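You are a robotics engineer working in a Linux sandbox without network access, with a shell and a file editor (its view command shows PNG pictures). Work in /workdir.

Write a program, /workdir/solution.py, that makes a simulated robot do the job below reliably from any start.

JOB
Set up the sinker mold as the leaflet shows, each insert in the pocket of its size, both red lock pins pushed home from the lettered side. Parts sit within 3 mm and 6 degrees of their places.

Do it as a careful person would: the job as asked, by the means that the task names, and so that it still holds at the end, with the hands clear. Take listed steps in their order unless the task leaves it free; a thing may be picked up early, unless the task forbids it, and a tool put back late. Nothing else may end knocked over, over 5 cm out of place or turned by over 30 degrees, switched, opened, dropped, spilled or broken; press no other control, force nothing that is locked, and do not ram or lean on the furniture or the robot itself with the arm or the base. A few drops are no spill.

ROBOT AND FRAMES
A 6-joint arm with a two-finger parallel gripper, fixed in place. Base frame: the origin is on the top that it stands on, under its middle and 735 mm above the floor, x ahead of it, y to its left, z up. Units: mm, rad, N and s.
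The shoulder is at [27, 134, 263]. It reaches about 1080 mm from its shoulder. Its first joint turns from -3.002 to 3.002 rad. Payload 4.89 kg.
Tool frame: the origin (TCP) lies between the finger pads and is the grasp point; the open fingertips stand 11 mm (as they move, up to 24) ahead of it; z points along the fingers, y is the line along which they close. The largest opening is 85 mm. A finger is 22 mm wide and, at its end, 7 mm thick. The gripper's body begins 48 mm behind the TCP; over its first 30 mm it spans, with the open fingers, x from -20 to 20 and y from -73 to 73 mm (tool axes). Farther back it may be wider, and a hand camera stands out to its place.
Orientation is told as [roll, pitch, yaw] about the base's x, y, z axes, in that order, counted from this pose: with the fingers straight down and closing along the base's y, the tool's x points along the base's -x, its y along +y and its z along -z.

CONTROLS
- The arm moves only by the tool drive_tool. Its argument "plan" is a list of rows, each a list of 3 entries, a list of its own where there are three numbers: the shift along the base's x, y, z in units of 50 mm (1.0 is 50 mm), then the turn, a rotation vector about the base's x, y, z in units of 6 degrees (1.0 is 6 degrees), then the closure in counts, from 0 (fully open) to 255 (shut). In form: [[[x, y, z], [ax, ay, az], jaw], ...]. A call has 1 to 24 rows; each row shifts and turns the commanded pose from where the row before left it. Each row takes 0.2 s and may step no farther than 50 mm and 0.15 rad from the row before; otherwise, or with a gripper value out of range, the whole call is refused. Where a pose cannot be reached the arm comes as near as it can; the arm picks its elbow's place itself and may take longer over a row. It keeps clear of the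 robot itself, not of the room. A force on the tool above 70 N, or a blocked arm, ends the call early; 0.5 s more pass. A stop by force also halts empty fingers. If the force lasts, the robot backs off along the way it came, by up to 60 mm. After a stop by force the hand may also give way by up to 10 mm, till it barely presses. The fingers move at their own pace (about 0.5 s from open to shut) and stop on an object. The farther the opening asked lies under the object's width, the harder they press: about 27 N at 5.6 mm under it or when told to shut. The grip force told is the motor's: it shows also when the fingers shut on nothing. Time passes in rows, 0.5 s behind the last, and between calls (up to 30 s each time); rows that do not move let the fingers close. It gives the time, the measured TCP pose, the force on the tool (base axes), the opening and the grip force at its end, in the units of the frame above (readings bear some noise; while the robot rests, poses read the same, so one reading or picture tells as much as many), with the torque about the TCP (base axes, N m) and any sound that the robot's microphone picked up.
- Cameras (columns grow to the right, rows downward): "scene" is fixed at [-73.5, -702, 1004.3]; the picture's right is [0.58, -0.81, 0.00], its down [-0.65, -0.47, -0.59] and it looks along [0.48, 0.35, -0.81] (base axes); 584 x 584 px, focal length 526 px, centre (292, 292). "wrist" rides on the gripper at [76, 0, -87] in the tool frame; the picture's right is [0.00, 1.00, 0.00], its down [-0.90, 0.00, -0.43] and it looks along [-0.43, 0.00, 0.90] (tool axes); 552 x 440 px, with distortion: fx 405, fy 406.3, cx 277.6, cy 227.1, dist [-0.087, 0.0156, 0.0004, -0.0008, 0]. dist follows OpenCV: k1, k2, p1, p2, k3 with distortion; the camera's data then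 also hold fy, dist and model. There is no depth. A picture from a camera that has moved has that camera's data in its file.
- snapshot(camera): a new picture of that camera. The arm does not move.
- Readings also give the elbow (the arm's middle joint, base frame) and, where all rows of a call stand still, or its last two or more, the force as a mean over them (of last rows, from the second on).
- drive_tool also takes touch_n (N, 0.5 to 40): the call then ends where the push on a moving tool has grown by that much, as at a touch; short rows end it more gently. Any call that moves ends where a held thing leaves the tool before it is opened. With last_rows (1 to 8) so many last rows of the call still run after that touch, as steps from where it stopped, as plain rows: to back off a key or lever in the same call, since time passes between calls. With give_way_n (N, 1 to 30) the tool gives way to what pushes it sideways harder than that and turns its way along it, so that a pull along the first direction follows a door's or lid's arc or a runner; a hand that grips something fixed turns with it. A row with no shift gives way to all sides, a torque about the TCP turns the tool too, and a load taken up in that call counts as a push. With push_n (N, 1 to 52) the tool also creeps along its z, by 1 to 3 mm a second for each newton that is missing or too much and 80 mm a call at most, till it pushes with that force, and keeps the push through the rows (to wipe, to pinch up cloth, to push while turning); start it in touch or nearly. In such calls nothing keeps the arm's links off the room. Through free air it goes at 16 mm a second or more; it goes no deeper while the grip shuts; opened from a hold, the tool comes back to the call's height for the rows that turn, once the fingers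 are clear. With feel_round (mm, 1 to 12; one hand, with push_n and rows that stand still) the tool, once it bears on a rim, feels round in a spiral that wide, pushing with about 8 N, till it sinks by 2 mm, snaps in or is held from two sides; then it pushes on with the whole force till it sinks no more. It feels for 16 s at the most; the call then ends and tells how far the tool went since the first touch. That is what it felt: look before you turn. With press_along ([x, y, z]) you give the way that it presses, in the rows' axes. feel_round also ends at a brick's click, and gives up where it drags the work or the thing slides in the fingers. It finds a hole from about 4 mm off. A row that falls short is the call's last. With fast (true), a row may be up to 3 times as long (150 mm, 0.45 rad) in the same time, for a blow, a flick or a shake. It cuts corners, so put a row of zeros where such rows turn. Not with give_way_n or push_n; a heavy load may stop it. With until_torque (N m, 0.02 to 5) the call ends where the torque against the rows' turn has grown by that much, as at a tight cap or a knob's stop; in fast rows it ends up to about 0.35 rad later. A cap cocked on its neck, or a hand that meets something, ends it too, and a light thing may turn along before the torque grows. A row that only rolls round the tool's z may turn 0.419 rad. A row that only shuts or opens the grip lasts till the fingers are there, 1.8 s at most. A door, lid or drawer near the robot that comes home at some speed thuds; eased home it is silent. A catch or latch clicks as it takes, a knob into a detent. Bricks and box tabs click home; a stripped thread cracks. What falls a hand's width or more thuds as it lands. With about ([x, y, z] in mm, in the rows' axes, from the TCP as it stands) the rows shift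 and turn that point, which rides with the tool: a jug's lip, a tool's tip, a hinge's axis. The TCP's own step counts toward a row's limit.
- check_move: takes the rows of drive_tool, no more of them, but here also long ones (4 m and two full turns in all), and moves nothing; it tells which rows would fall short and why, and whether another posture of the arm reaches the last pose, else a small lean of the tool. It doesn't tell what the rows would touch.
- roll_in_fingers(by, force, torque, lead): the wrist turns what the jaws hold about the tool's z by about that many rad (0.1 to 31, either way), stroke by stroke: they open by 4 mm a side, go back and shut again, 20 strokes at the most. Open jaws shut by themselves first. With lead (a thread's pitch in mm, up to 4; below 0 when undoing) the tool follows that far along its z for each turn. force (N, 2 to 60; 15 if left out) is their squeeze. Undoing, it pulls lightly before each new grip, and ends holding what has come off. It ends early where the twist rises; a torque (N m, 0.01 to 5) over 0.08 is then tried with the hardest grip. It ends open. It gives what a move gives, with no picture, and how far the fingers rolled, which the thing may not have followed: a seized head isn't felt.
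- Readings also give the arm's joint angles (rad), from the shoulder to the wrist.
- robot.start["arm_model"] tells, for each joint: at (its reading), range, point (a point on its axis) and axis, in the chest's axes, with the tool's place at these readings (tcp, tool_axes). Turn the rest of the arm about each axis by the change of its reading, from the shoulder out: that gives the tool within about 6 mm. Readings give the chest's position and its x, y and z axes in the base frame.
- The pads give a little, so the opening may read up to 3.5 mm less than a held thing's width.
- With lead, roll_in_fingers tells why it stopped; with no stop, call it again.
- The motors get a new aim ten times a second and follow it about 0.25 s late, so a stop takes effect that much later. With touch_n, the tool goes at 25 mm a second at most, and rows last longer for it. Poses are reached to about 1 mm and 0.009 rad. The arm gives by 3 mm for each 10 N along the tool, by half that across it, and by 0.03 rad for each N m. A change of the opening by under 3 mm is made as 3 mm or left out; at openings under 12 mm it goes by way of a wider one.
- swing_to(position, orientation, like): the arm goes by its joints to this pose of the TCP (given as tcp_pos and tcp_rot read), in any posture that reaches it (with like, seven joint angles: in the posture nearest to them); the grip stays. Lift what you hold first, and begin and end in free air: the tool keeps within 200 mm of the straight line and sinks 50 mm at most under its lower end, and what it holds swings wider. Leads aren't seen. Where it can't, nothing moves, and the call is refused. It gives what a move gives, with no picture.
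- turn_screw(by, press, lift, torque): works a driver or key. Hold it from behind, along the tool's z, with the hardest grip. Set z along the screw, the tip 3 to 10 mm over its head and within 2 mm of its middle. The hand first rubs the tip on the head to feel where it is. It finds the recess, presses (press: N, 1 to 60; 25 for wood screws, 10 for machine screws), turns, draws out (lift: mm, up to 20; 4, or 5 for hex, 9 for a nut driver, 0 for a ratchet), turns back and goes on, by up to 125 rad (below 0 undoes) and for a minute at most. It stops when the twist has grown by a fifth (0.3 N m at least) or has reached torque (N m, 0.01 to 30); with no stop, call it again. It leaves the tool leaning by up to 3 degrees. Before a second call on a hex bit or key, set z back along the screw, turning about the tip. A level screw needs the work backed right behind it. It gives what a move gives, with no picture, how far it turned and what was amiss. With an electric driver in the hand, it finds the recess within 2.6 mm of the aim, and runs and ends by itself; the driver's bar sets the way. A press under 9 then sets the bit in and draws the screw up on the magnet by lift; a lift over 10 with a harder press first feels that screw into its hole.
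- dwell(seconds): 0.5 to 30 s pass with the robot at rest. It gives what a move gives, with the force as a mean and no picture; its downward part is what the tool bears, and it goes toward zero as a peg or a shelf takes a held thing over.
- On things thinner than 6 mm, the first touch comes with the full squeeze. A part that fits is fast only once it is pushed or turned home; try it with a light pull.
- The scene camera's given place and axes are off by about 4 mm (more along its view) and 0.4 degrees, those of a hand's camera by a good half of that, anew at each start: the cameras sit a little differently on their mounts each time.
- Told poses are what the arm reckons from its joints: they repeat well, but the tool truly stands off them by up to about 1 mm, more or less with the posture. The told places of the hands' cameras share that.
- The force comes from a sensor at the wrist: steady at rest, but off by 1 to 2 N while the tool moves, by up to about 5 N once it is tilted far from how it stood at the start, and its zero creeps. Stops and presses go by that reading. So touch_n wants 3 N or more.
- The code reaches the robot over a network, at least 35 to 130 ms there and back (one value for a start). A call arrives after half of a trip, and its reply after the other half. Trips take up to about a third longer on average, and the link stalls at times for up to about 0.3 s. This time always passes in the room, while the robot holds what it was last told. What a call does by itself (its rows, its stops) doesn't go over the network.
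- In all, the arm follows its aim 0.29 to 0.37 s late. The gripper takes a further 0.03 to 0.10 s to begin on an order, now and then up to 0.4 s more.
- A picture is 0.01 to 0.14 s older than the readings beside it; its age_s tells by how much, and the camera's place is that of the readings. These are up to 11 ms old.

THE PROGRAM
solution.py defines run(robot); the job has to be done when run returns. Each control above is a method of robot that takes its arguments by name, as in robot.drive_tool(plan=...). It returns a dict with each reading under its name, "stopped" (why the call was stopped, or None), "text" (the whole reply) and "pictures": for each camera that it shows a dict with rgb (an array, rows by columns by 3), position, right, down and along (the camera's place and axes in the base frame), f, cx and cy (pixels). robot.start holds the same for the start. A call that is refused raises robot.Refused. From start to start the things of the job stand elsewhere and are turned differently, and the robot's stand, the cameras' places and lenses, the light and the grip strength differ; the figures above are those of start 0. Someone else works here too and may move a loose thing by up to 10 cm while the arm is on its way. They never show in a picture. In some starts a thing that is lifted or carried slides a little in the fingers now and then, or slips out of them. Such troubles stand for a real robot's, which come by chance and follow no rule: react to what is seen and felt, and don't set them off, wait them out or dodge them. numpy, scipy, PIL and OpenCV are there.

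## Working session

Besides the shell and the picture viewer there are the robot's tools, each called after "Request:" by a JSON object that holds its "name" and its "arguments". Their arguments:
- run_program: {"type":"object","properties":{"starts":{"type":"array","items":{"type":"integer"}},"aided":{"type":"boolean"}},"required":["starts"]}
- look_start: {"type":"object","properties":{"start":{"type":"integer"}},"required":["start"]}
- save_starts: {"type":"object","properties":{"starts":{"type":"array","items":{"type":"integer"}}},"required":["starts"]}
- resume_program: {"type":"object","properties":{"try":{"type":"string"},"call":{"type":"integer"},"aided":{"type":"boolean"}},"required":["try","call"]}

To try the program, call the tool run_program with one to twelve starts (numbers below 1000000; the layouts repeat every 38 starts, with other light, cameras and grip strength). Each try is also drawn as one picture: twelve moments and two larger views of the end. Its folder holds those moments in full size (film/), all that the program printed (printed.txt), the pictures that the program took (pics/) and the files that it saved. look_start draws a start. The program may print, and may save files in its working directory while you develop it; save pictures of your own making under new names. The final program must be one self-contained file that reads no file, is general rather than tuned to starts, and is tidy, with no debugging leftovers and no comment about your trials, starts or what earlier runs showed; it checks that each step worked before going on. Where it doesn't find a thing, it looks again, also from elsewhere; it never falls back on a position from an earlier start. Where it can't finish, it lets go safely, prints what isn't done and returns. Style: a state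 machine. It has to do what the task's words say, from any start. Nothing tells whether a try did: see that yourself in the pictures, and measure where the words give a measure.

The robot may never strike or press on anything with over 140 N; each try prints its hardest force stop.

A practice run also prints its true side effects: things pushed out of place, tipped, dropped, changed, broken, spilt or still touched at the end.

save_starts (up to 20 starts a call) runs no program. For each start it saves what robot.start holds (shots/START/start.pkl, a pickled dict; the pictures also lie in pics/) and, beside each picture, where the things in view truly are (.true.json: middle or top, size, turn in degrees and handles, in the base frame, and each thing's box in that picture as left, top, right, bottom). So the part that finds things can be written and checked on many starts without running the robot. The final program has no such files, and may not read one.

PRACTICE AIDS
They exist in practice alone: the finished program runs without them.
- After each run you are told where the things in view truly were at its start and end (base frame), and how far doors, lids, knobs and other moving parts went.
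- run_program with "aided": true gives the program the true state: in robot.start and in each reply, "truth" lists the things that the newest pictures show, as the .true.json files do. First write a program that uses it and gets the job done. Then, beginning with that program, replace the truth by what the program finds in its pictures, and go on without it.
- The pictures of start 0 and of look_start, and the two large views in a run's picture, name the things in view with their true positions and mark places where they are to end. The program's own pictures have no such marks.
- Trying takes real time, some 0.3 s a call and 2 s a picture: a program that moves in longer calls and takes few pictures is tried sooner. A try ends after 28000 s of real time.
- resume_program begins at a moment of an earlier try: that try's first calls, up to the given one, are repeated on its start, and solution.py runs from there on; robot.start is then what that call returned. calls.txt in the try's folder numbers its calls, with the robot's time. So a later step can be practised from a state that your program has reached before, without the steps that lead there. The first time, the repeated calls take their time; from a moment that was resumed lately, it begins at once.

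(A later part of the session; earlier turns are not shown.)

Request:
{"name": "run_program", "arguments": {"starts": [1,18,19,23,28,33,4,0], "aided": true}}

```text
start 1: the program crashed; ended at 801 s after 588 calls; force stops 0; side effects: none; picture: runs/016_start1/film.png
truly, at the start (base frame, mm): quarter ounce insert middle [314.0, -327.0, 30.0], turned -87.0 degrees; half ounce insert middle [353.0, -469.0, 18.0], turned -47.0 degrees; one ounce insert middle [496.0, -433.0, 30.0], turned 142.0 degrees; two ounce insert middle [186.0, -436.0, 18.0], turned 66.0 degrees; sprue plate middle [485.0, -227.0, 28.0], turned 0.0 degrees; lock pin middle [295.0, -235.0, 27.0], turned 0.0 degrees; lock pin middle [695.0, -235.0, 27.0], turned 0.0 degrees; core pin middle [675.0, -386.0, 45.0], turned 0.0 degrees; core pin middle [729.0, -387.0, 45.0], turned 0.0 degrees; core pin middle [675.0, -326.0, 45.0], turned 0.0 degrees; core pin middle [730.0, -326.0, 45.0], turned 0.0 degrees; pouring cup middle [491.0, -173.0, 27.0], turned 57.0 degrees; mold block middle [495.0, -347.0, 50.0], turned 0.0 degrees; mold parts board middle [495.0, -312.0, 21.0], turned 0.0 degrees; mold leaflet middle [489.0, -25.0, 133.0], turned 0.0 degrees
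truly, at the end (base frame, mm): sprue plate middle [495.0, -346.0, 66.0], turned 0.0 degrees; lock pin middle [401.0, -358.0, 75.0], turned 180.0 degrees; lock pin middle [589.0, -358.0, 75.0], turned -1.0 degrees; core pin middle [475.0, -347.0, 65.0], turned -16.0 degrees; core pin middle [729.0, -387.0, 45.0], turned 0.0 degrees; core pin middle [435.0, -346.0, 65.0], turned 90.0 degrees; core pin middle [730.0, -326.0, 45.0], turned 0.0 degrees; pouring cup middle [491.0, -173.0, 27.0], turned 58.0 degrees
 ] clock: 796.0
tcp_pos: [651.1, -192.9, 1031.3]
tcp_rot: [1.27, -0.003, -1.902]
ft_force: [0.2, -1.3, -1.8]
wrist_torque: [-0.03, -0.13, 0.22]
finger_gap: 84.4
grasp_force: 0.1
joint angles: [-0.654, 0.414, 0.0, 0.021, 1.689, 1.264, 1.468]
elbow: [200.0, -99.2, 652.1]
out of reach, approached as far a
796#583 -- give_up
796#583 -- measure_leaflet
796#583 BLOCKED route:968 < go:1017 < look:1022 < measure_leaflet:1186 < run:1151 
796#583 -- back_off
797#584 not arrived [ -1.1   0.4 -29.5  -0.   -0.    0. ] clock: 796.9
tcp_pos: [650.0, -192.5, 1031.8]
tcp_rot: [1.272, -0.003, -1.902]
ft_force: [0.2, -0.6, -2.4]
wrist_torque: [-0.08, -0.22, 0.12]
finger_gap: 84.4
grasp_force: 0.0
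joint angles: [-0.656, 0.412, 0.0, 0.021, 1.689, 1.264, 1.47]
elbow: [199.0, -97.9, 652.0]
out of reach, approached as far a
797#584 -- give_up
797#584 -- measure_leaflet
797#584 BLOCKED route:968 < go:1017 < look:1022 < measure_leaflet:1186 < run:1151 
797#584 -- back_off
798#585 not arrived [ -0.1    0.4  -27.6   -0.    -0.01   0.  ] clock: 797.8
tcp_pos: [649.9, -192.1, 1034.2]
tcp_rot: [1.281, -0.005, -1.902]
ft_force: [0.3, -0.8, -2.3]
wrist_torque: [-0.06, -0.18, 0.15]
finger_gap: 84.4
grasp_force: 0.0
joint angles: [-0.656, 0.4, 0.0, 0.045, 1.71, 1.264, 1.47]
elbow: [195.0, -95.1, 654.0]
out of reach, approached as far as t
798#585 -- give_up
798#585 -- measure_leaflet
798#585 BLOCKED route:968 < go:1017 < look:1022 < measure_leaflet:1186 < run:1151 
798#585 -- back_off
799#586 not arrived [ -1.    0.6 -29.4   0.    0.    0. ] clock: 798.7
tcp_pos: [648.9, -191.5, 1034.8]
tcp_rot: [1.281, -0.005, -1.902]
ft_force: [0.1, -0.8, -2.3]
wrist_torque: [-0.05, -0.21, 0.14]
finger_gap: 84.4
grasp_force: 0.0
joint angles: [-0.656, 0.405, 0.0, 0.033, 1.705, 1.264, 1.47]
elbow: [197.0, -96.1, 654.1]
out of reach, approached as far a
799#586 -- give_up
799#586 -- measure_leaflet
799#586 BLOCKED route:968 < go:1017 < look:1022 < measure_leaflet:1186 < run:1151 
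799#586 -- back_off
800#587 not arrived [  0.1   0.2 -29.3  -0.   -0.    0. ] clock: 799.6
tcp_pos: [649.0, -191.3, 1035.5]
tcp_rot: [1.283, -0.005, -1.902]
ft_force: [0.2, -0.7, -2.0]
wrist_torque: [-0.03, -0.17, 0.15]
finger_gap: 84.4
grasp_force: 0.1
joint angles: [-0.656, 0.41, 0.0, 0.021, 1.7, 1.262, 1.471]
elbow: [199.0, -98.0, 653.1]
out of reach, approached as far as 
800#587 -- give_up
800#587 -- measure_leaflet
800#587 BLOCKED route:968 < go:1017 < look:1022 < measure_leaflet:1186 < run:1151 
800#587 -- back_off
too long

start 18: the program crashed; ended at 800 s after 784 calls; force stops 0; side effects: none; picture: runs/016_start18/film.png
truly, at the start (base frame, mm): quarter ounce insert middle [205.0, -431.0, 30.0], turned 104.0 degrees; one ounce insert middle [112.0, -477.0, 18.0], turned 178.0 degrees; two ounce insert middle [423.0, -485.0, 16.0], turned 1.0 degrees; sprue plate middle [335.0, -227.0, 28.0], turned 0.0 degrees; lock pin middle [145.0, -235.0, 27.0], turned 0.0 degrees; lock pin middle [545.0, -235.0, 27.0], turned 0.0 degrees; core pin middle [525.0, -386.0, 45.0], turned 0.0 degrees; core pin middle [579.0, -387.0, 45.0], turned 0.0 degrees; core pin middle [525.0, -326.0, 45.0], turned 0.0 degrees; core pin middle [580.0, -326.0, 45.0], turned 0.0 degrees; pouring cup middle [69.0, -287.0, 27.0], turned 15.0 degrees; mold leaflet middle [374.0, -17.0, 133.0], turned 1.0 degrees
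truly, at the end (base frame, mm): quarter ounce insert middle [285.0, -347.0, 42.0], turned -45.0 degrees; half ounce insert middle [183.0, -140.0, 12.0], turned 2.0 degrees; one ounce insert middle [112.0, -477.0, 18.0], turned 178.0 degrees; two ounce insert middle [423.0, -485.0, 16.0], turned 1.0 degrees; sprue plate middle [335.0, -227.0, 28.0], turned 0.0 degrees; lock pin middle [145.0, -235.0, 27.0], turned 0.0 degrees; lock pin middle [545.0, -235.0, 27.0], turned 0.0 degrees; core pin middle [525.0, -386.0, 45.0], turned 0.0 degrees; core pin middle [579.0, -387.0, 45.0], turned 0.0 degrees; core pin middle [525.0, -326.0, 45.0], turned 0.0 degrees; core pin middle [580.0, -326.0, 45.0], turned 0.0 degrees; pouring cup middle [69.0, -287.0, 27.0], turned 15.0 degrees; mold block middle [345.0, -347.0, 50.0], turned 0.0 degrees; mold parts board middle [345.0, -312.0, 21.0], turned 0.0 degrees; mold leaflet middle [503.0, -14.0, 133.0], turned 1.0 degrees
: [1.2, -0.4, -0.4]
wrist_torque: [0.06, 0.17, -0.01]
finger_gap: 85.2
grasp_force: 0.0
joint angles: [-1.566, -0.824, 0.0, 2.693, 1.869, 1.571, -1.602]
elbow: [65.1, 311.7, 552.1]
out of reach, approached as far as th
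794#778 -- give_up
794#778 -- measure_leaflet
795#779 not arrived [-381.2   -94.   -305.2     0.      0.     -1.55] clock: 795.3
tcp_pos: [194.9, -161.7, 193.9]
tcp_rot: [0.002, 0.0, 0.037]
ft_force: [0.9, -0.2, -0.2]
wrist_torque: [0.04, 0.13, -0.02]
finger_gap: 85.2
grasp_force: 0.1
joint angles: [-1.566, -0.824, 0.0, 2.693, 1.869, 1.571, -1.602]
elbow: [65.1, 311.7, 552.1]
out of reach, approached as far as th
795#779 BLOCKED through:760 < go:1018 < look:1022 < measure_leaflet:1186 < run:1151 
795#779 -- back_off
796#780 not arrived [  0.   0. -30.   0.   0.   0.] clock: 796.2
tcp_pos: [194.9, -161.7, 193.9]
tcp_rot: [0.002, 0.0, 0.037]
ft_force: [0.7, -0.3, -0.2]
wrist_torque: [0.05, 0.09, -0.01]
finger_gap: 85.2
grasp_force: 0.1
joint angles: [-1.566, -0.824, 0.0, 2.693, 1.869, 1.571, -1.602]
elbow: [65.1, 311.7, 552.1]
out of reach, approached as far as th
796#780 -- give_up
796#780 -- measure_leaflet
797#781 not arrived [-381.2   -94.   -305.2     0.      0.     -1.55] clock: 797.2
tcp_pos: [194.9, -161.7, 193.9]
tcp_rot: [0.002, 0.0, 0.037]
ft_force: [1.0, -0.5, -0.2]
wrist_torque: [0.08, 0.13, -0.02]
finger_gap: 85.2
grasp_force: 0.0
joint angles: [-1.566, -0.824, 0.0, 2.693, 1.869, 1.571, -1.602]
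elbow: [65.1, 311.7, 552.1]
out of reach, approached as far as th
797#781 BLOCKED through:760 < go:1018 < look:1022 < measure_leaflet:1186 < run:1151 
797#781 -- back_off
798#782 not arrived [  0.   0. -30.   0.   0.   0.] clock: 798.2
tcp_pos: [194.9, -161.7, 193.9]
tcp_rot: [0.002, 0.0, 0.037]
ft_force: [0.9, -0.5, 0.0]
wrist_torque: [0.08, 0.12, -0.01]
finger_gap: 85.2
grasp_force: 0.1
joint angles: [-1.566, -0.824, 0.0, 2.693, 1.869, 1.571, -1.602]
elbow: [65.1, 311.7, 552.1]
out of reach, approached as far as the
798#782 -- give_up
798#782 -- measure_leaflet
799#783 not arrived [-381.2   -94.   -305.2     0.      0.     -1.55] clock: 799.1
tcp_pos: [194.9, -161.7, 193.9]
tcp_rot: [0.002, 0.0, 0.037]
ft_force: [0.8, -0.4, -0.3]
wrist_torque: [0.06, 0.09, 0.0]
finger_gap: 85.2
grasp_force: 0.0
joint angles: [-1.566, -0.824, 0.0, 2.693, 1.869, 1.571, -1.602]
elbow: [65.1, 311.7, 552.1]
out of reach, approached as far as the 
799#783 BLOCKED through:760 < go:1018 < look:1022 < measure_leaflet:1186 < run:1151 
799#783 -- back_off
too long

start 19: the program ran to its end; ended at 634 s after 331 calls; force stops 0; side effects: none; picture: runs/016_start19/film.png
truly, at the start (base frame, mm): quarter ounce insert middle [610.0, 103.0, 30.0], turned 163.0 degrees; half ounce insert middle [295.0, -10.0, 30.0], turned 156.0 degrees; one ounce insert middle [368.0, -20.0, 30.0], turned -70.0 degrees; two ounce insert middle [535.0, -81.0, 18.0], turned 168.0 degrees; sprue plate middle [433.0, 183.0, 28.0], turned 45.0 degrees; lock pin middle [304.0, 43.0, 27.0], turned 45.0 degrees; lock pin middle [586.0, 326.0, 27.0], turned 45.0 degrees; core pin middle [680.0, 205.0, 45.0], turned 45.0 degrees; core pin middle [719.0, 242.0, 45.0], turned 45.0 degrees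; core pin middle [637.0, 247.0, 45.0], turned 45.0 degrees; core pin middle [676.0, 286.0, 45.0], turned 45.0 degrees; pouring cup middle [310.0, -133.0, 11.0], turned 141.0 degrees; mold block middle [525.0, 105.0, 50.0], turned 45.0 degrees; mold parts board middle [500.0, 130.0, 21.0], turned 45.0 degrees
truly, at the end (base frame, mm): sprue plate middle [524.0, 106.0, 66.0], turned 45.0 degrees; lock pin middle [466.0, 31.0, 75.0], turned -135.0 degrees; lock pin middle [598.0, 165.0, 75.0], turned 47.0 degrees; core pin middle [510.0, 91.0, 65.0], turned 30.0 degrees; core pin middle [567.0, 150.0, 65.0], turned -151.0 degrees; core pin middle [482.0, 63.0, 65.0], turned 135.0 degrees; core pin middle [538.0, 120.0, 65.0], turned 30.0 degrees; pouring cup middle [524.0, 107.0, 77.0], turned 79.0 degrees; mold leaflet middle [309.0, 335.0, 133.0], turned 43.0 degrees
[-0.51 -0.46  3.73]
539#286 entered core pin 4 -1.90 [ 0.11  0.25 -1.65]
542#288 -- check_seat
542#289 seated? core pin 4 0.98 68 [ 0.65  0.32 -1.46] 0.48
542#289 -- next_step
542#289 -- choose_part
542#289 target pouring cup
542#289 -- inspect
554#294   recognise pouring cup [324.7 314.5  11.1] tilt 90 yaw -49.8 0.00 T[ 14.7 447.5   0.1] t90 (0.31 135)
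554#294 -- choose_part
554#294 target pouring cup
554#294 -- inspect
575#300   recognise pouring cup [ 310.  -133.6   10.5] tilt 90 yaw -38.9 0.74 T[-0.  -0.6 -0.5] t90 (0.76 165)
575#300 -- approach
575#300 grip [ 300.77 -144.9    26.19] [ 0.44  0.54 -0.71] [-0.45 -0.55 -0.7 ] 38.20 [-9.97  0.   32.02]
579#302   recognise pouring cup [ 309.7 -133.3   10.1] tilt 90 yaw -40.0 0.73 T[-0.3 -0.3 -0.9] t90 (0.76 149)
579#302 -- take
586#305 held 22.80 [0.03 0.   0.21] [-1.76  2.05 -0.65]
586#305 -- align
586#305 -- set_down
596#309 set down [ 0.24 -0.01  0.81]
599#311 -- choose_part
599#311 target pouring cup
599#311 -- approach
599#311 grip [516.43 -11.73  48.71] [-0. -0. -1.] [-0.97  0.26  0.  ] 38.20 [ 0.   -0.   36.92]
602#313   recognise pouring cup [517.4 -11.2  27.2] tilt 0 yaw -1.0 0.79 T[0.4 0.8 0.2] t0 (0.79 144)
602#313 -- take
607#316 held 22.10 [-0.16  0.    0.03] [-0.38  0.94  0.03]
607#316 -- align
611#318   load 0.73 [ 0.36  0.22 -0.23] [-0.01 -0.49 -0.  ] T[0.4 0.9 0.1] t0
611#318 mold 0.69 429 [-0.03  0.02 -0.01] -0.17
611#318 base [ 0.18  0.07 -0.02] 0.06 [524.74 106.43  12.31]
611#318 -- enter
619#321 push False 13.30 13.50 [-0.02  0.23  0.28]
619#321 entered pouring cup 0.20 [-0.17  0.34  0.18]
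621#323 -- check_seat
621#324 seated? pouring cup 0.70 129 [-0.39  0.16  1.86] 2.82
621#324 -- next_step
621#324 -- check_mold
627#328 mold 0.69 1755 [-0.15 -0.71 -0.31] 0.05
627#328 base [ 0.06  0.08 -0.03] 0.03 [525.13 105.92  11.97]
627#328 seated? sprue plate 0.80 714 [ 0.07  0.15 -0.28] 0.17
627#328 seated? lock pin 1 0.65 200 [ 0.54 -0.21  0.54] 3.09
627#328 seated? lock pin 2 0.69 221 [ 0.7  -0.08  0.07] 4.54
627#328 seated? core pin 1 0.98 136 [-0.35  0.33 -0.81] 1.01
627#328 seated? core pin 2 0.93 136 [-0.15 -0.06 -0.94] 0.43
627#328 seated? core pin 3 0.85 136 [-0.35  0.02 -0.8 ] 0.04
627#328 seated? core pin 4 0.96 136 [ 0.52  0.38 -0.76] 1.29
627#328 seated? pouring cup 0.69 278 [ 0.47  0.18 -0.14] 1.46
627#328 -- measure_leaflet
632#330   leaflet leaflet [375.9 264.7 132.3] tilt 0 yaw 43.0 1.00 T[ 66.9 -70.3  -0.7] t0 (0.96 230)
632#330 -- park
The mold is set up.
634#331 end; cpu 37.21

start 23: the program ran to its end; ended at 544 s after 287 calls; force stops 0; side effects: none; picture: runs/016_start23/film.png
truly, at the start (base frame, mm): quarter ounce insert middle [448.0, -366.0, 18.0], turned 10.0 degrees; half ounce insert middle [571.0, -75.0, 30.0], turned 143.0 degrees; one ounce insert middle [365.0, -41.0, 19.0], turned -10.0 degrees; two ounce insert middle [177.0, -316.0, 18.0], turned 56.0 degrees; sprue plate middle [485.0, -127.0, 28.0], turned 0.0 degrees; lock pin middle [295.0, -135.0, 27.0], turned 0.0 degrees; lock pin middle [695.0, -135.0, 27.0], turned 0.0 degrees; core pin middle [675.0, -286.0, 45.0], turned 0.0 degrees; core pin middle [729.0, -287.0, 45.0], turned 0.0 degrees; core pin middle [675.0, -226.0, 45.0], turned 0.0 degrees; core pin middle [730.0, -226.0, 45.0], turned 0.0 degrees; pouring cup middle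 [398.0, -317.0, 27.0], turned -98.0 degrees; mold leaflet middle [495.0, 73.0, 133.0], turned 0.0 degrees; mold block middle [495.0, -247.0, 50.0], turned 0.0 degrees; mold parts board middle [495.0, -212.0, 21.0], turned 0.0 degrees
truly, at the end (base frame, mm): quarter ounce insert middle [435.0, -247.0, 42.0], turned -155.0 degrees; half ounce insert middle [475.0, -247.0, 42.0], turned 78.0 degrees; one ounce insert middle [330.0, -285.0, 26.0], turned 0.0 degrees; two ounce insert middle [177.0, -316.0, 18.0], turned 56.0 degrees; sprue plate middle [485.0, -127.0, 28.0], turned 0.0 degrees; lock pin middle [295.0, -135.0, 27.0], turned 0.0 degrees; lock pin middle [695.0, -135.0, 27.0], turned 0.0 degrees; core pin middle [675.0, -286.0, 45.0], turned 0.0 degrees; core pin middle [729.0, -287.0, 45.0], turned 0.0 degrees; core pin middle [675.0, -226.0, 45.0], turned 0.0 degrees; core pin middle [730.0, -226.0, 45.0], turned 0.0 degrees; pouring cup middle [398.0, -317.0, 27.0], turned -98.0 degrees; mold leaflet middle [495.0, 73.0, 133.0], turned 0.0 degrees
nise 1 oz insert [ 330.8 -285.9   25.1] tilt 90 yaw 41.8 0.83 T[ 0.8 -0.9 -0.9] t90 (0.85 184)
444#234 -- approach
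444#234 grip [ 330.76 -285.84   37.64] [ 0. -0. -1.] [-0.01  1.   -0.  ] 44 [-18.    -0.    12.55]
448#236   recognise 1 oz insert [ 330.6 -285.8   25. ] tilt 90 yaw 66.7 0.83 T[ 0.6 -0.8 -1. ] t90 (0.84 183)
448#236 -- take
455#239 held 27.60 [-0.24  0.    0.55] [0.38 0.14 0.54]
455#239 -- align
455#239 -- set_down
460#242 set down [-0.   -0.22 -0.94]
462#244 -- choose_part
462#244 target 1 oz insert
462#244 -- inspect
469#248   recognise 1 oz insert [ 330.7 -285.9   25.3] tilt 90 yaw -110.1 0.82 T[ 0.7 -0.9 -0.7] t90 (0.85 184)
469#248 -- approach
469#248 grip [ 330.67 -285.92   37.81] [-0.  0. -1.] [-0.02  1.    0.  ] 44 [-18.     0.    12.55]
472#250   recognise 1 oz insert [ 330.6 -285.9   25.2] tilt 90 yaw 0.7 0.83 T[ 0.6 -0.9 -0.8] t90 (0.86 183)
472#250 -- take
478#252 held 27.60 [-0.46  0.   -0.17] [ 0.66 -0.16  1.07]
478#252 -- align
478#252 -- set_down
483#255 set down [ 0.3   0.   -0.55]
486#257 -- choose_part
486#257 target 1 oz insert
486#257 -- inspect
492#261   recognise 1 oz insert [ 330.7 -285.5   25.4] tilt 90 yaw 0.5 0.80 T[ 0.7 -0.5 -0.6] t90 (0.85 184)
492#261 -- approach
492#261 grip [ 330.72 -285.49   37.94] [-0.  0. -1.] [-0.01  1.    0.  ] 44 [-18.     0.    12.55]
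496#263   recognise 1 oz insert [ 330.5 -285.5   25.3] tilt 90 yaw 0.5 0.81 T[ 0.5 -0.5 -0.7] t90 (0.85 183)
496#263 -- take
502#265 held 27.60 [0.19 0.   0.18] [0.5  0.01 0.41]
502#265 -- align
502#265 -- set_down
507#268 set down [-0.21  0.03 -0.7 ]
510#270 -- choose_part
510#270 target 1 oz insert
510#270 -- inspect
517#274   recognise 1 oz insert [ 330.5 -286.    25.4] tilt 90 yaw 0.4 0.83 T[ 0.5 -0.  -0.6] t90 (0.86 184)
517#274 -- approach
517#274 grip [ 330.46 -286.04   37.94] [ 0. -0. -1.] [-0.01  1.   -0.  ] 44 [-18.     0.    12.55]
520#276   recognise 1 oz insert [ 330.2 -286.    25.2] tilt 90 yaw 0.5 0.81 T[ 0.2  0.  -0.8] t90 (0.82 183)
520#276 -- take
526#278 held 27.60 [ 0.04  0.   -0.06] [1.03 0.44 0.46]
526#278 -- align
526#278 -- set_down
531#281 set down [ 0.09  0.31 -0.86]
533#283 -- choose_part
533#283 -- give_up
533#283 -- measure_leaflet
542#286   leaflet leaflet [495.  -23.7 132.5] tilt 0 yaw 0.3 1.00 T[  0.  -96.7  -0.5] t0 (0.95 230)
542#286 -- park
Not done (no headway in choose_part): 1 oz insert, 2 oz insert, sprue plate, lock pin 1, lock pin 2, core pin 1, core pin 2, core pin 3, core pin 4, pouring cup.
544#287 end; cpu 85.80

start 28: the program ran to its end; ended at 252 s after 131 calls; force stops 0; side effects: mold lock1 is still touched; picture: runs/016_start28/film.png
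truly, at the start (base frame, mm): quarter ounce insert middle [350.0, -285.0, 30.0], turned -148.0 degrees; half ounce insert middle [150.0, -399.0, 18.0], turned 68.0 degrees; one ounce insert middle [215.0, -447.0, 30.0], turned -175.0 degrees; two ounce insert middle [277.0, -430.0, 30.0], turned 21.0 degrees; sprue plate middle [435.0, -227.0, 28.0], turned 0.0 degrees; lock pin middle [245.0, -235.0, 27.0], turned 0.0 degrees; lock pin middle [645.0, -235.0, 27.0], turned 0.0 degrees; core pin middle [625.0, -386.0, 45.0], turned 0.0 degrees; core pin middle [679.0, -387.0, 45.0], turned 0.0 degrees; core pin middle [625.0, -326.0, 45.0], turned 0.0 degrees; core pin middle [680.0, -326.0, 45.0], turned 0.0 degrees; pouring cup middle [443.0, -132.0, 18.0], turned -87.0 degrees; mold leaflet middle [421.0, -22.0, 133.0], turned 0.0 degrees; mold block middle [445.0, -347.0, 50.0], turned 0.0 degrees; mold parts board middle [445.0, -312.0, 21.0], turned 0.0 degrees
truly, at the end (base frame, mm): two ounce insert middle [506.0, -346.0, 42.0], turned -130.0 degrees; sprue plate middle [445.0, -347.0, 66.0], turned 0.0 degrees; lock pin middle [351.0, -358.0, 75.0], turned 0.0 degrees; lock pin middle [494.0, -319.0, 231.0], turned -60.0 degrees; core pin middle [625.0, -386.0, 45.0], turned 0.0 degrees; core pin middle [679.0, -387.0, 45.0], turned 0.0 degrees; core pin middle [625.0, -326.0, 45.0], turned 0.0 degrees; core pin middle [680.0, -326.0, 45.0], turned 0.0 degrees; pouring cup middle [446.0, -129.0, 15.0], turned -101.0 degrees; mold block middle [445.0, -347.0, 50.0], turned 0.0 degrees; mold parts board middle [445.0, -312.0, 21.0], turned 0.0 degrees; mold leaflet middle [502.0, -22.0, 133.0], turned 0.0 degrees
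plate 0.50 [ 0.3  -0.6   0.66]
183#92 -- check_seat
183#93 seated? sprue plate 0.92 364 [0.53 0.14 0.8 ] 0.20
183#93 -- next_step
183#93 -- choose_part
183#93 target lock pin
183#93 -- approach
183#93 grip [ 244.39 -259.     41.29] [ 0.  0. -1.] [0.02 1.   0.  ] 32 [54.   -0.   13.14]
186#95   recognise lock pin [ 244.8 -233.8   26.7] tilt 90 yaw -0.1 0.66 T[-0.2  1.2 -0.3] t0 (0.66 140)
186#95 -- take
192#98 held 15.60 [0.49 0.   0.02] [-0.4   0.    0.85]
192#98 -- align
196#100   load 0.64 [-1.81  0.54  7.45] [ 0.   -6.78  0.1 ] T[ 0.5 -0.5 -4.5] t0
196#100 mold 0.84 220 [0.82 0.27 0.02] 0.20
196#100 base [-0.34 -0.15 -0.  ] -0.03 [ 445.23 -345.96   11.69]
196#100 -- enter
201#103 push False 2.30 29.50 [-0.18 -0.75 -0.16]
202#104 sideways [-0.01 -0.    0.1 ] [2.17 0.32 0.29]
204#105 push False 2.40 29.50 [ 0.02 -0.45  0.14]
204#105 entered lock pin 1 27.10 [-0.02 -0.04 27.39]
205#106 -- align
207#108   load 0.66 [ 0.44 -0.04 -7.23] [-0.02  8.17  0.01] T[ 0.3 -0.6 -1.3] t7
207#108 mold 0.84 235 [ 0.03 -0.3   0.01] -0.11
207#108 base [-0.33 -0.   -0.01] 0.04 [ 444.93 -346.27   11.7 ]
207#108 -- enter
215#111 push False 28.90 29.50 [ 0.   -1.14 -0.09]
215#111 entered lock pin 1 0.60 [ 1.35 -0.05  0.53]
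218#113 -- check_seat
218#114 seated? lock pin 1 0.81 111 [ 0.41 -0.17 -0.6 ] 3.93
218#114 -- next_step
218#114 -- choose_part
218#114 target lock pin
218#114 -- approach
218#114 grip [ 644.95 -258.71   38.16] [ 0. -0. -1.] [-0.01  1.   -0.  ] 32 [54.    0.   13.14]
221#116   recognise lock pin [ 644.5 -234.5   24.9] tilt 90 yaw -0.0 0.70 T[-0.5  0.5 -2.1] t0 (0.70 143)
221#116 -- take
227#119 held 15.60 [ 0.68 -0.   -0.11] [-0.3  -0.13  0.35]
227#119 -- align
230#121   load 0.49 [-3.74 -0.17 16.69] [ -0.   -19.38  -0.17] T[-0.6 -1.9 -9.7] t1
230#121 mold 0.49 217 [0.71 1.35 0.04] -0.67
230#121 -- find_mold
239#124   mold mold block [ 455.5 -349.2   26.7] tilt 0 yaw 2.4 0.02 T[ 10.5  -2.2 -23.3] t0
239#124 -- find_mold
248#127   mold mold block [ 446.1 -346.1   26.7] tilt 0 yaw -0.3 0.03 T[  1.1   0.9 -23.3] t0
248#127 -- find_mold
249#129   mold mold block [ 445.7 -346.    26.7] tilt 0 yaw -0.4 0.00 T[  0.7   1.  -23.3] t0
249#129 -- find_mold
252#131   mold mold block [ 446.6 -345.9   26.8] tilt 0 yaw -0.3 0.63 T[  1.6   1.1 -23.2] t0
252#131 -- align
252#131 -- set_down
252#131 -- give_up
252#131 -- set_down
Not done (there is no room to set the lock pin down): lock pin 2, core pin 1, core pin 2, core pin 3, core pin 4, pouring cup.
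252#131 end; cpu 20.09

start 33: the program ran to its end; ended at 685 s after 336 calls; force stops 0; side effects: none; picture: runs/016_start33/film.png
truly, at the start (base frame, mm): quarter ounce insert middle [368.0, -199.0, 30.0], turned -144.0 degrees; half ounce insert middle [336.0, -103.0, 30.0], turned 160.0 degrees; one ounce insert middle [397.0, -149.0, 30.0], turned 16.0 degrees; two ounce insert middle [277.0, -190.0, 18.0], turned 1.0 degrees; sprue plate middle [397.0, 147.0, 28.0], turned 45.0 degrees; lock pin middle [268.0, 7.0, 27.0], turned 45.0 degrees; lock pin middle [551.0, 290.0, 27.0], turned 45.0 degrees; core pin middle [644.0, 169.0, 45.0], turned 45.0 degrees; core pin middle [683.0, 206.0, 45.0], turned 45.0 degrees; core pin middle [602.0, 212.0, 45.0], turned 45.0 degrees; core pin middle [641.0, 251.0, 45.0], turned 45.0 degrees; pouring cup middle [298.0, -45.0, 27.0], turned 25.0 degrees; mold leaflet middle [291.0, 301.0, 133.0], turned 42.0 degrees; orange cloth middle [762.0, 447.0, 22.0], its own corners [[775.0, 354.0, 13.0], [783.0, 434.0, 1.0], [867.0, 459.0, 20.0], [653.0, 467.0, 1.0]], 25% lying open
truly, at the end (base frame, mm): sprue plate middle [488.0, 71.0, 66.0], turned 45.0 degrees; lock pin middle [564.0, 127.0, 75.0], turned -136.0 degrees; lock pin middle [430.0, -4.0, 75.0], turned 47.0 degrees; core pin middle [473.0, 57.0, 65.0], turned 30.0 degrees; core pin middle [530.0, 114.0, 65.0], turned -152.0 degrees; core pin middle [446.0, 28.0, 65.0], turned 121.0 degrees; core pin middle [503.0, 85.0, 65.0], turned 16.0 degrees; pouring cup middle [488.0, 71.0, 77.0], turned 82.0 degrees; mold leaflet middle [292.0, 301.0, 133.0], turned 42.0 degrees
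e_part
590#307 target lock pin
590#307 -- approach
590#307 -- make_room
590#307 -- choose_part
590#307 -- search_part
618#317   stock lock pin [392.2 607.4  29. ] tilt 180 yaw 2.0 0.50 T[-171.8  480.4  -46. ] t177
618#317 -- choose_part
618#317 target lock pin
618#317 -- approach
618#317 grip [408.5  616.87  26.85] [-0.61 -0.35 -0.71] [ 0.61  0.35 -0.71] 32 [-35.36   0.    -8.7 ]
618#317 BLOCKED route:968 < go:1017 < look:1022 < approach:1304 < run:1151 
618#317 -- back_off
624#318 -- choose_part
624#318 target lock pin
624#318 -- approach
624#318 grip [408.5  616.87  26.85] [-0.61 -0.35 -0.71] [ 0.61  0.35 -0.71] 32 [-35.36   0.    -8.7 ]
624#318 BLOCKED route:968 < go:1017 < look:1022 < approach:1304 < run:1151 
624#318 -- back_off
630#319 -- choose_part
630#319 target lock pin
630#319 -- approach
630#319 grip [408.5  616.87  26.85] [-0.61 -0.35 -0.71] [ 0.61  0.35 -0.71] 32 [-35.36   0.    -8.7 ]
630#319 BLOCKED route:968 < go:1017 < look:1022 < approach:1304 < run:1151 
630#319 -- back_off
636#320 -- choose_part
636#320 target lock pin
636#320 -- approach
636#320 grip [408.5  616.87  26.85] [-0.61 -0.35 -0.71] [ 0.61  0.35 -0.71] 32 [-35.36   0.    -8.7 ]
636#320 BLOCKED route:968 < go:1017 < look:1022 < approach:1304 < run:1151 
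636#320 -- back_off
643#321 -- choose_part
643#321 target lock pin
643#321 -- approach
643#321 grip [408.5  616.87  26.85] [-0.61 -0.35 -0.71] [ 0.61  0.35 -0.71] 32 [-35.36   0.    -8.7 ]
643#321 BLOCKED route:968 < go:1017 < look:1022 < approach:1304 < run:1151 
643#321 -- back_off
648#322 -- choose_part
648#322 target lock pin
648#322 -- approach
648#322 grip [408.5  616.87  26.85] [-0.61 -0.35 -0.71] [ 0.61  0.35 -0.71] 32 [-35.36   0.    -8.7 ]
648#322 BLOCKED route:968 < go:1017 < look:1022 < approach:1304 < run:1151 
648#322 -- back_off
655#323 -- choose_part
655#323 target lock pin
655#323 -- approach
655#323 grip [408.5  616.87  26.85] [-0.61 -0.35 -0.71] [ 0.61  0.35 -0.71] 32 [-35.36   0.    -8.7 ]
655#323 BLOCKED route:968 < go:1017 < look:1022 < approach:1304 < run:1151 
655#323 -- back_off
655#323 -- give_up
655#323 -- measure_leaflet
662#325   leaflet leaflet [385.3 257.2 132.1] tilt 0 yaw 42.0 1.00 T[ 63.3 -71.8  -0.9] t0 (0.95 232)
662#325 -- slide_leaflet
674#330 leaflet load [ 0.5  0.1 -2.4] 2.80
678#333 -- measure_leaflet
684#335   leaflet leaflet [355.6 229.5 132.2] tilt 0 yaw 41.8 1.00 T[ 63.6 -71.5  -0.8] t0 (0.97 219)
684#335 -- park
Not done (no headway in back_off): lock pin 2.
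685#336 end; cpu 78.84

start 4: the program ran to its end; ended at 676 s after 341 calls; force stops 0; side effects: none; picture: runs/016_start4/film.png
truly, at the start (base frame, mm): quarter ounce insert middle [532.0, -288.0, 30.0], turned -15.0 degrees; half ounce insert middle [396.0, -153.0, 12.0], turned 177.0 degrees; one ounce insert middle [365.0, -406.0, 30.0], turned 99.0 degrees; two ounce insert middle [233.0, -427.0, 30.0], turned -119.0 degrees; sprue plate middle [435.0, -227.0, 28.0], turned 0.0 degrees; lock pin middle [245.0, -235.0, 27.0], turned 0.0 degrees; lock pin middle [645.0, -235.0, 27.0], turned 0.0 degrees; core pin middle [625.0, -386.0, 45.0], turned 0.0 degrees; core pin middle [679.0, -387.0, 45.0], turned 0.0 degrees; core pin middle [625.0, -326.0, 45.0], turned 0.0 degrees; core pin middle [680.0, -326.0, 45.0], turned 0.0 degrees; pouring cup middle [218.0, -173.0, 27.0], turned -25.0 degrees; mold leaflet middle [485.0, -36.0, 133.0], turned 0.0 degrees
truly, at the end (base frame, mm): quarter ounce insert middle [385.0, -347.0, 42.0], turned 90.0 degrees; half ounce insert middle [280.0, -377.0, 24.0], turned 179.0 degrees; one ounce insert middle [365.0, -406.0, 30.0], turned 99.0 degrees; two ounce insert middle [233.0, -427.0, 30.0], turned -119.0 degrees; sprue plate middle [435.0, -227.0, 28.0], turned 0.0 degrees; lock pin middle [245.0, -235.0, 27.0], turned 0.0 degrees; lock pin middle [645.0, -235.0, 27.0], turned 0.0 degrees; core pin middle [625.0, -386.0, 45.0], turned 0.0 degrees; core pin middle [679.0, -387.0, 45.0], turned 0.0 degrees; core pin middle [625.0, -326.0, 45.0], turned 0.0 degrees; core pin middle [680.0, -326.0, 45.0], turned 0.0 degrees; pouring cup middle [218.0, -173.0, 27.0], turned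 -25.0 degrees; mold leaflet middle [483.0, -34.0, 133.0], turned -1.0 degrees
-339.6   23. ] tilt 90 yaw -0.6 0.80 T[ 0.3  0.4 -1. ] t90 (0.78 119)
552#277 -- take
558#280 held 23.70 [-0.24  0.    0.28] [ 0.44 -1.12  2.04]
558#280 -- align
558#280 -- set_down
562#283 set down [ 0.14 -0.2  -1.13]
565#285 -- choose_part
565#285 target 1/2 oz insert
565#285 -- inspect
573#289   recognise 1/2 oz insert [ 280.2 -340.1   23.3] tilt 90 yaw -85.0 0.81 T[ 0.2  0.9 -0.7] t90 (0.88 163)
573#289 -- approach
573#289 grip [ 280.13 -348.76   37.89] [ 0.01  0.71 -0.7 ] [0.01 0.7  0.71] 40 [-16.97   0.     3.71]
578#291   recognise 1/2 oz insert [ 280.3 -340.3   22.8] tilt 89 yaw -92.4 0.81 T[ 0.3  0.7 -1.2] t90 (0.82 119)
578#291 -- take
588#294 held 35.60 [-0.12  0.    0.23] [-0.01  0.17  0.37]
588#294 -- align
588#294 -- set_down
593#297 set down [-0.12 -0.09 -1.76]
596#299 -- choose_part
596#299 target 1/2 oz insert
596#299 -- inspect
600#303   recognise 1/2 oz insert [ 279.2 -376.7   23.4] tilt 90 yaw -0.4 0.81 T[-0.8  1.3 -0.6] t90 (0.87 163)
600#303 -- approach
600#303 grip [ 279.19 -376.77   37.21] [ 0.  0. -1.] [0.01 1.   0.  ] 40 [-18.     0.    13.82]
603#305   recognise 1/2 oz insert [ 279.4 -376.9   23. ] tilt 90 yaw -0.6 0.85 T[-0.6  1.1 -1. ] t90 (0.89 163)
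603#305 -- take
613#308 held 35.60 [0.04 0.   0.13] [-0.16 -0.2   0.54]
613#308 -- align
613#308 -- set_down
617#311 set down [-0.07 -0.19 -1.46]
620#313 -- choose_part
620#313 target 1/2 oz insert
620#313 -- inspect
624#317   recognise 1/2 oz insert [ 279.4 -376.7   23.2] tilt 90 yaw -0.7 0.82 T[-0.6  0.3 -0.8] t90 (0.87 163)
624#317 -- approach
624#317 grip [ 279.34 -385.36   37.82] [ 0.01  0.71 -0.71] [0.01 0.71 0.71] 32 [-16.97  -0.     3.71]
628#319   recognise 1/2 oz insert [ 279.5 -376.9   23. ] tilt 90 yaw -0.8 0.84 T[-0.5  0.1 -1. ] t90 (0.87 119)
628#319 -- take
639#322 held 36.00 [-0.11  0.   -0.08] [ 0.01 -0.26  0.29]
639#322 -- align
639#322 -- set_down
643#325 set down [ 0.37 -0.09 -1.15]
646#327 -- choose_part
646#327 -- give_up
646#327 -- measure_leaflet
653#330   leaflet leaflet [ 506.2 -130.9  132.1] tilt 0 yaw -1.0 1.00 T[ -1.8 -94.9  -0.9] t0 (0.97 230)
653#330 -- slide_leaflet
665#335 leaflet load [ 0.2  0.2 -2.9] 2.90
669#338 -- measure_leaflet
675#340   leaflet leaflet [ 480.  -129.9  132.2] tilt 0 yaw -1.5 1.00 T[ -3.  -95.9  -0.8] t0 (0.97 219)
675#340 -- park
Not done (no headway in choose_part): 1/2 oz insert, 1 oz insert, 2 oz insert, sprue plate, lock pin 1, lock pin 2, core pin 1, core pin 2, core pin 3, core pin 4, pouring cup.
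676#341 end; cpu 86.01

start 0: the program ran to its end; ended at 132 s after 57 calls; force stops 0; side effects: none; picture: runs/016_start0/film.png
truly, at the start (base frame, mm): quarter ounce insert middle [78.0, -406.0, 18.0], turned 25.0 degrees; half ounce insert middle [333.0, -416.0, 30.0], turned 63.0 degrees; one ounce insert middle [94.0, -358.0, 18.0], turned 2.0 degrees; two ounce insert middle [231.0, -473.0, 18.0], turned -90.0 degrees; sprue plate middle [385.0, -227.0, 28.0], turned 0.0 degrees; lock pin middle [195.0, -235.0, 27.0], turned 0.0 degrees; lock pin middle [595.0, -235.0, 27.0], turned 0.0 degrees; core pin middle [575.0, -386.0, 45.0], turned 0.0 degrees; core pin middle [629.0, -387.0, 45.0], turned 0.0 degrees; core pin middle [575.0, -326.0, 45.0], turned 0.0 degrees; core pin middle [630.0, -326.0, 45.0], turned 0.0 degrees; pouring cup middle [171.0, -429.0, 27.0], turned 157.0 degrees
truly, at the end (base frame, mm): quarter ounce insert middle [78.0, -406.0, 18.0], turned 25.0 degrees; half ounce insert middle [333.0, -416.0, 30.0], turned 63.0 degrees; one ounce insert middle [94.0, -358.0, 18.0], turned 2.0 degrees; two ounce insert middle [231.0, -473.0, 18.0], turned -90.0 degrees; sprue plate middle [385.0, -227.0, 28.0], turned 0.0 degrees; lock pin middle [195.0, -235.0, 27.0], turned 0.0 degrees; lock pin middle [595.0, -235.0, 27.0], turned 0.0 degrees; core pin middle [575.0, -386.0, 45.0], turned 0.0 degrees; core pin middle [629.0, -387.0, 45.0], turned 0.0 degrees; core pin middle [575.0, -326.0, 45.0], turned 0.0 degrees; core pin middle [630.0, -326.0, 45.0], turned 0.0 degrees; pouring cup middle [171.0, -429.0, 27.0], turned 157.0 degrees; mold leaflet middle [403.0, -39.0, 133.0], turned 3.0 degrees
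t
48#27 target 1/4 oz insert
48#27 -- approach
48#27 grip [  77.77 -406.17   44.5 ] [ 0.  0. -1.] [ 0.71 -0.71 -0.  ] 36 [ 0.   -0.   44.52]
48#27 BLOCKED route:968 < go:1017 < look:1022 < approach:1304 < run:1151 
48#27 -- back_off
60#28 -- choose_part
60#28 target 1/4 oz insert
60#28 -- approach
60#28 grip [  77.77 -406.17   44.5 ] [ 0.  0. -1.] [ 0.71 -0.71 -0.  ] 36 [ 0.   -0.   44.52]
60#28 BLOCKED route:968 < go:1017 < look:1022 < approach:1304 < run:1151 
60#28 -- back_off
63#29 -- choose_part
63#29 target 1/4 oz insert
63#29 -- approach
63#29 grip [  77.77 -406.17   44.5 ] [ 0.  0. -1.] [ 0.71 -0.71 -0.  ] 36 [ 0.   -0.   44.52]
63#29 BLOCKED route:968 < go:1017 < look:1022 < approach:1304 < run:1151 
63#29 -- back_off
66#30 -- choose_part
66#30 target 1/4 oz insert
66#30 -- approach
66#30 grip [  77.77 -406.17   44.5 ] [ 0.  0. -1.] [ 0.71 -0.71 -0.  ] 36 [ 0.   -0.   44.52]
66#30 BLOCKED route:968 < go:1017 < look:1022 < approach:1304 < run:1151 
66#30 -- back_off
69#31 -- choose_part
69#31 target 1/4 oz insert
69#31 -- approach
69#31 grip [  77.77 -406.17   44.5 ] [ 0.  0. -1.] [ 0.71 -0.71 -0.  ] 36 [ 0.   -0.   44.52]
69#31 BLOCKED route:968 < go:1017 < look:1022 < approach:1304 < run:1151 
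69#31 -- back_off
72#32 -- choose_part
72#32 target 1/4 oz insert
72#32 -- approach
72#32 grip [  77.77 -406.17   44.5 ] [ 0.  0. -1.] [ 0.71 -0.71 -0.  ] 36 [ 0.   -0.   44.52]
72#32 BLOCKED route:968 < go:1017 < look:1022 < approach:1304 < run:1151 
72#32 -- back_off
75#33 -- choose_part
75#33 target 1/4 oz insert
75#33 -- approach
75#33 grip [  77.77 -406.17   44.5 ] [ 0.  0. -1.] [ 0.71 -0.71 -0.  ] 36 [ 0.   -0.   44.52]
75#33 BLOCKED route:968 < go:1017 < look:1022 < approach:1304 < run:1151 
75#33 -- back_off
75#33 -- give_up
75#33 -- measure_leaflet
86#36   leaflet leaflet [ 514.9 -129.6  132.4] tilt 0 yaw 3.0 1.00 T[  4.9 -94.6  -0.6] t0 (0.96 226)
86#36 -- slide_leaflet
99#41 leaflet load [0.4 0.4 0.8] 2.60
103#44 -- measure_leaflet
109#46   leaflet leaflet [ 424.  -137.   132.5] tilt 0 yaw 3.0 1.00 T[  5.  -95.   -0.5] t0 (0.94 222)
109#46 -- slide_leaflet
121#51 leaflet load [ 0.4 -0.5 -3.1] 2.60
125#54 -- measure_leaflet
131#56   leaflet leaflet [ 407.9 -134.2  132.6] tilt 0 yaw 2.9 1.00 T[  4.9 -95.2  -0.4] t0 (0.95 236)
131#56 -- park
Not done (no headway in back_off): 1/4 oz insert, 1/2 oz insert, 1 oz insert, 2 oz insert, sprue plate, lock pin 1, lock pin 2, core pin 1, core pin 2, core pin 3, core pin 4, pouring cup.
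132#57 end; cpu 22.15
```

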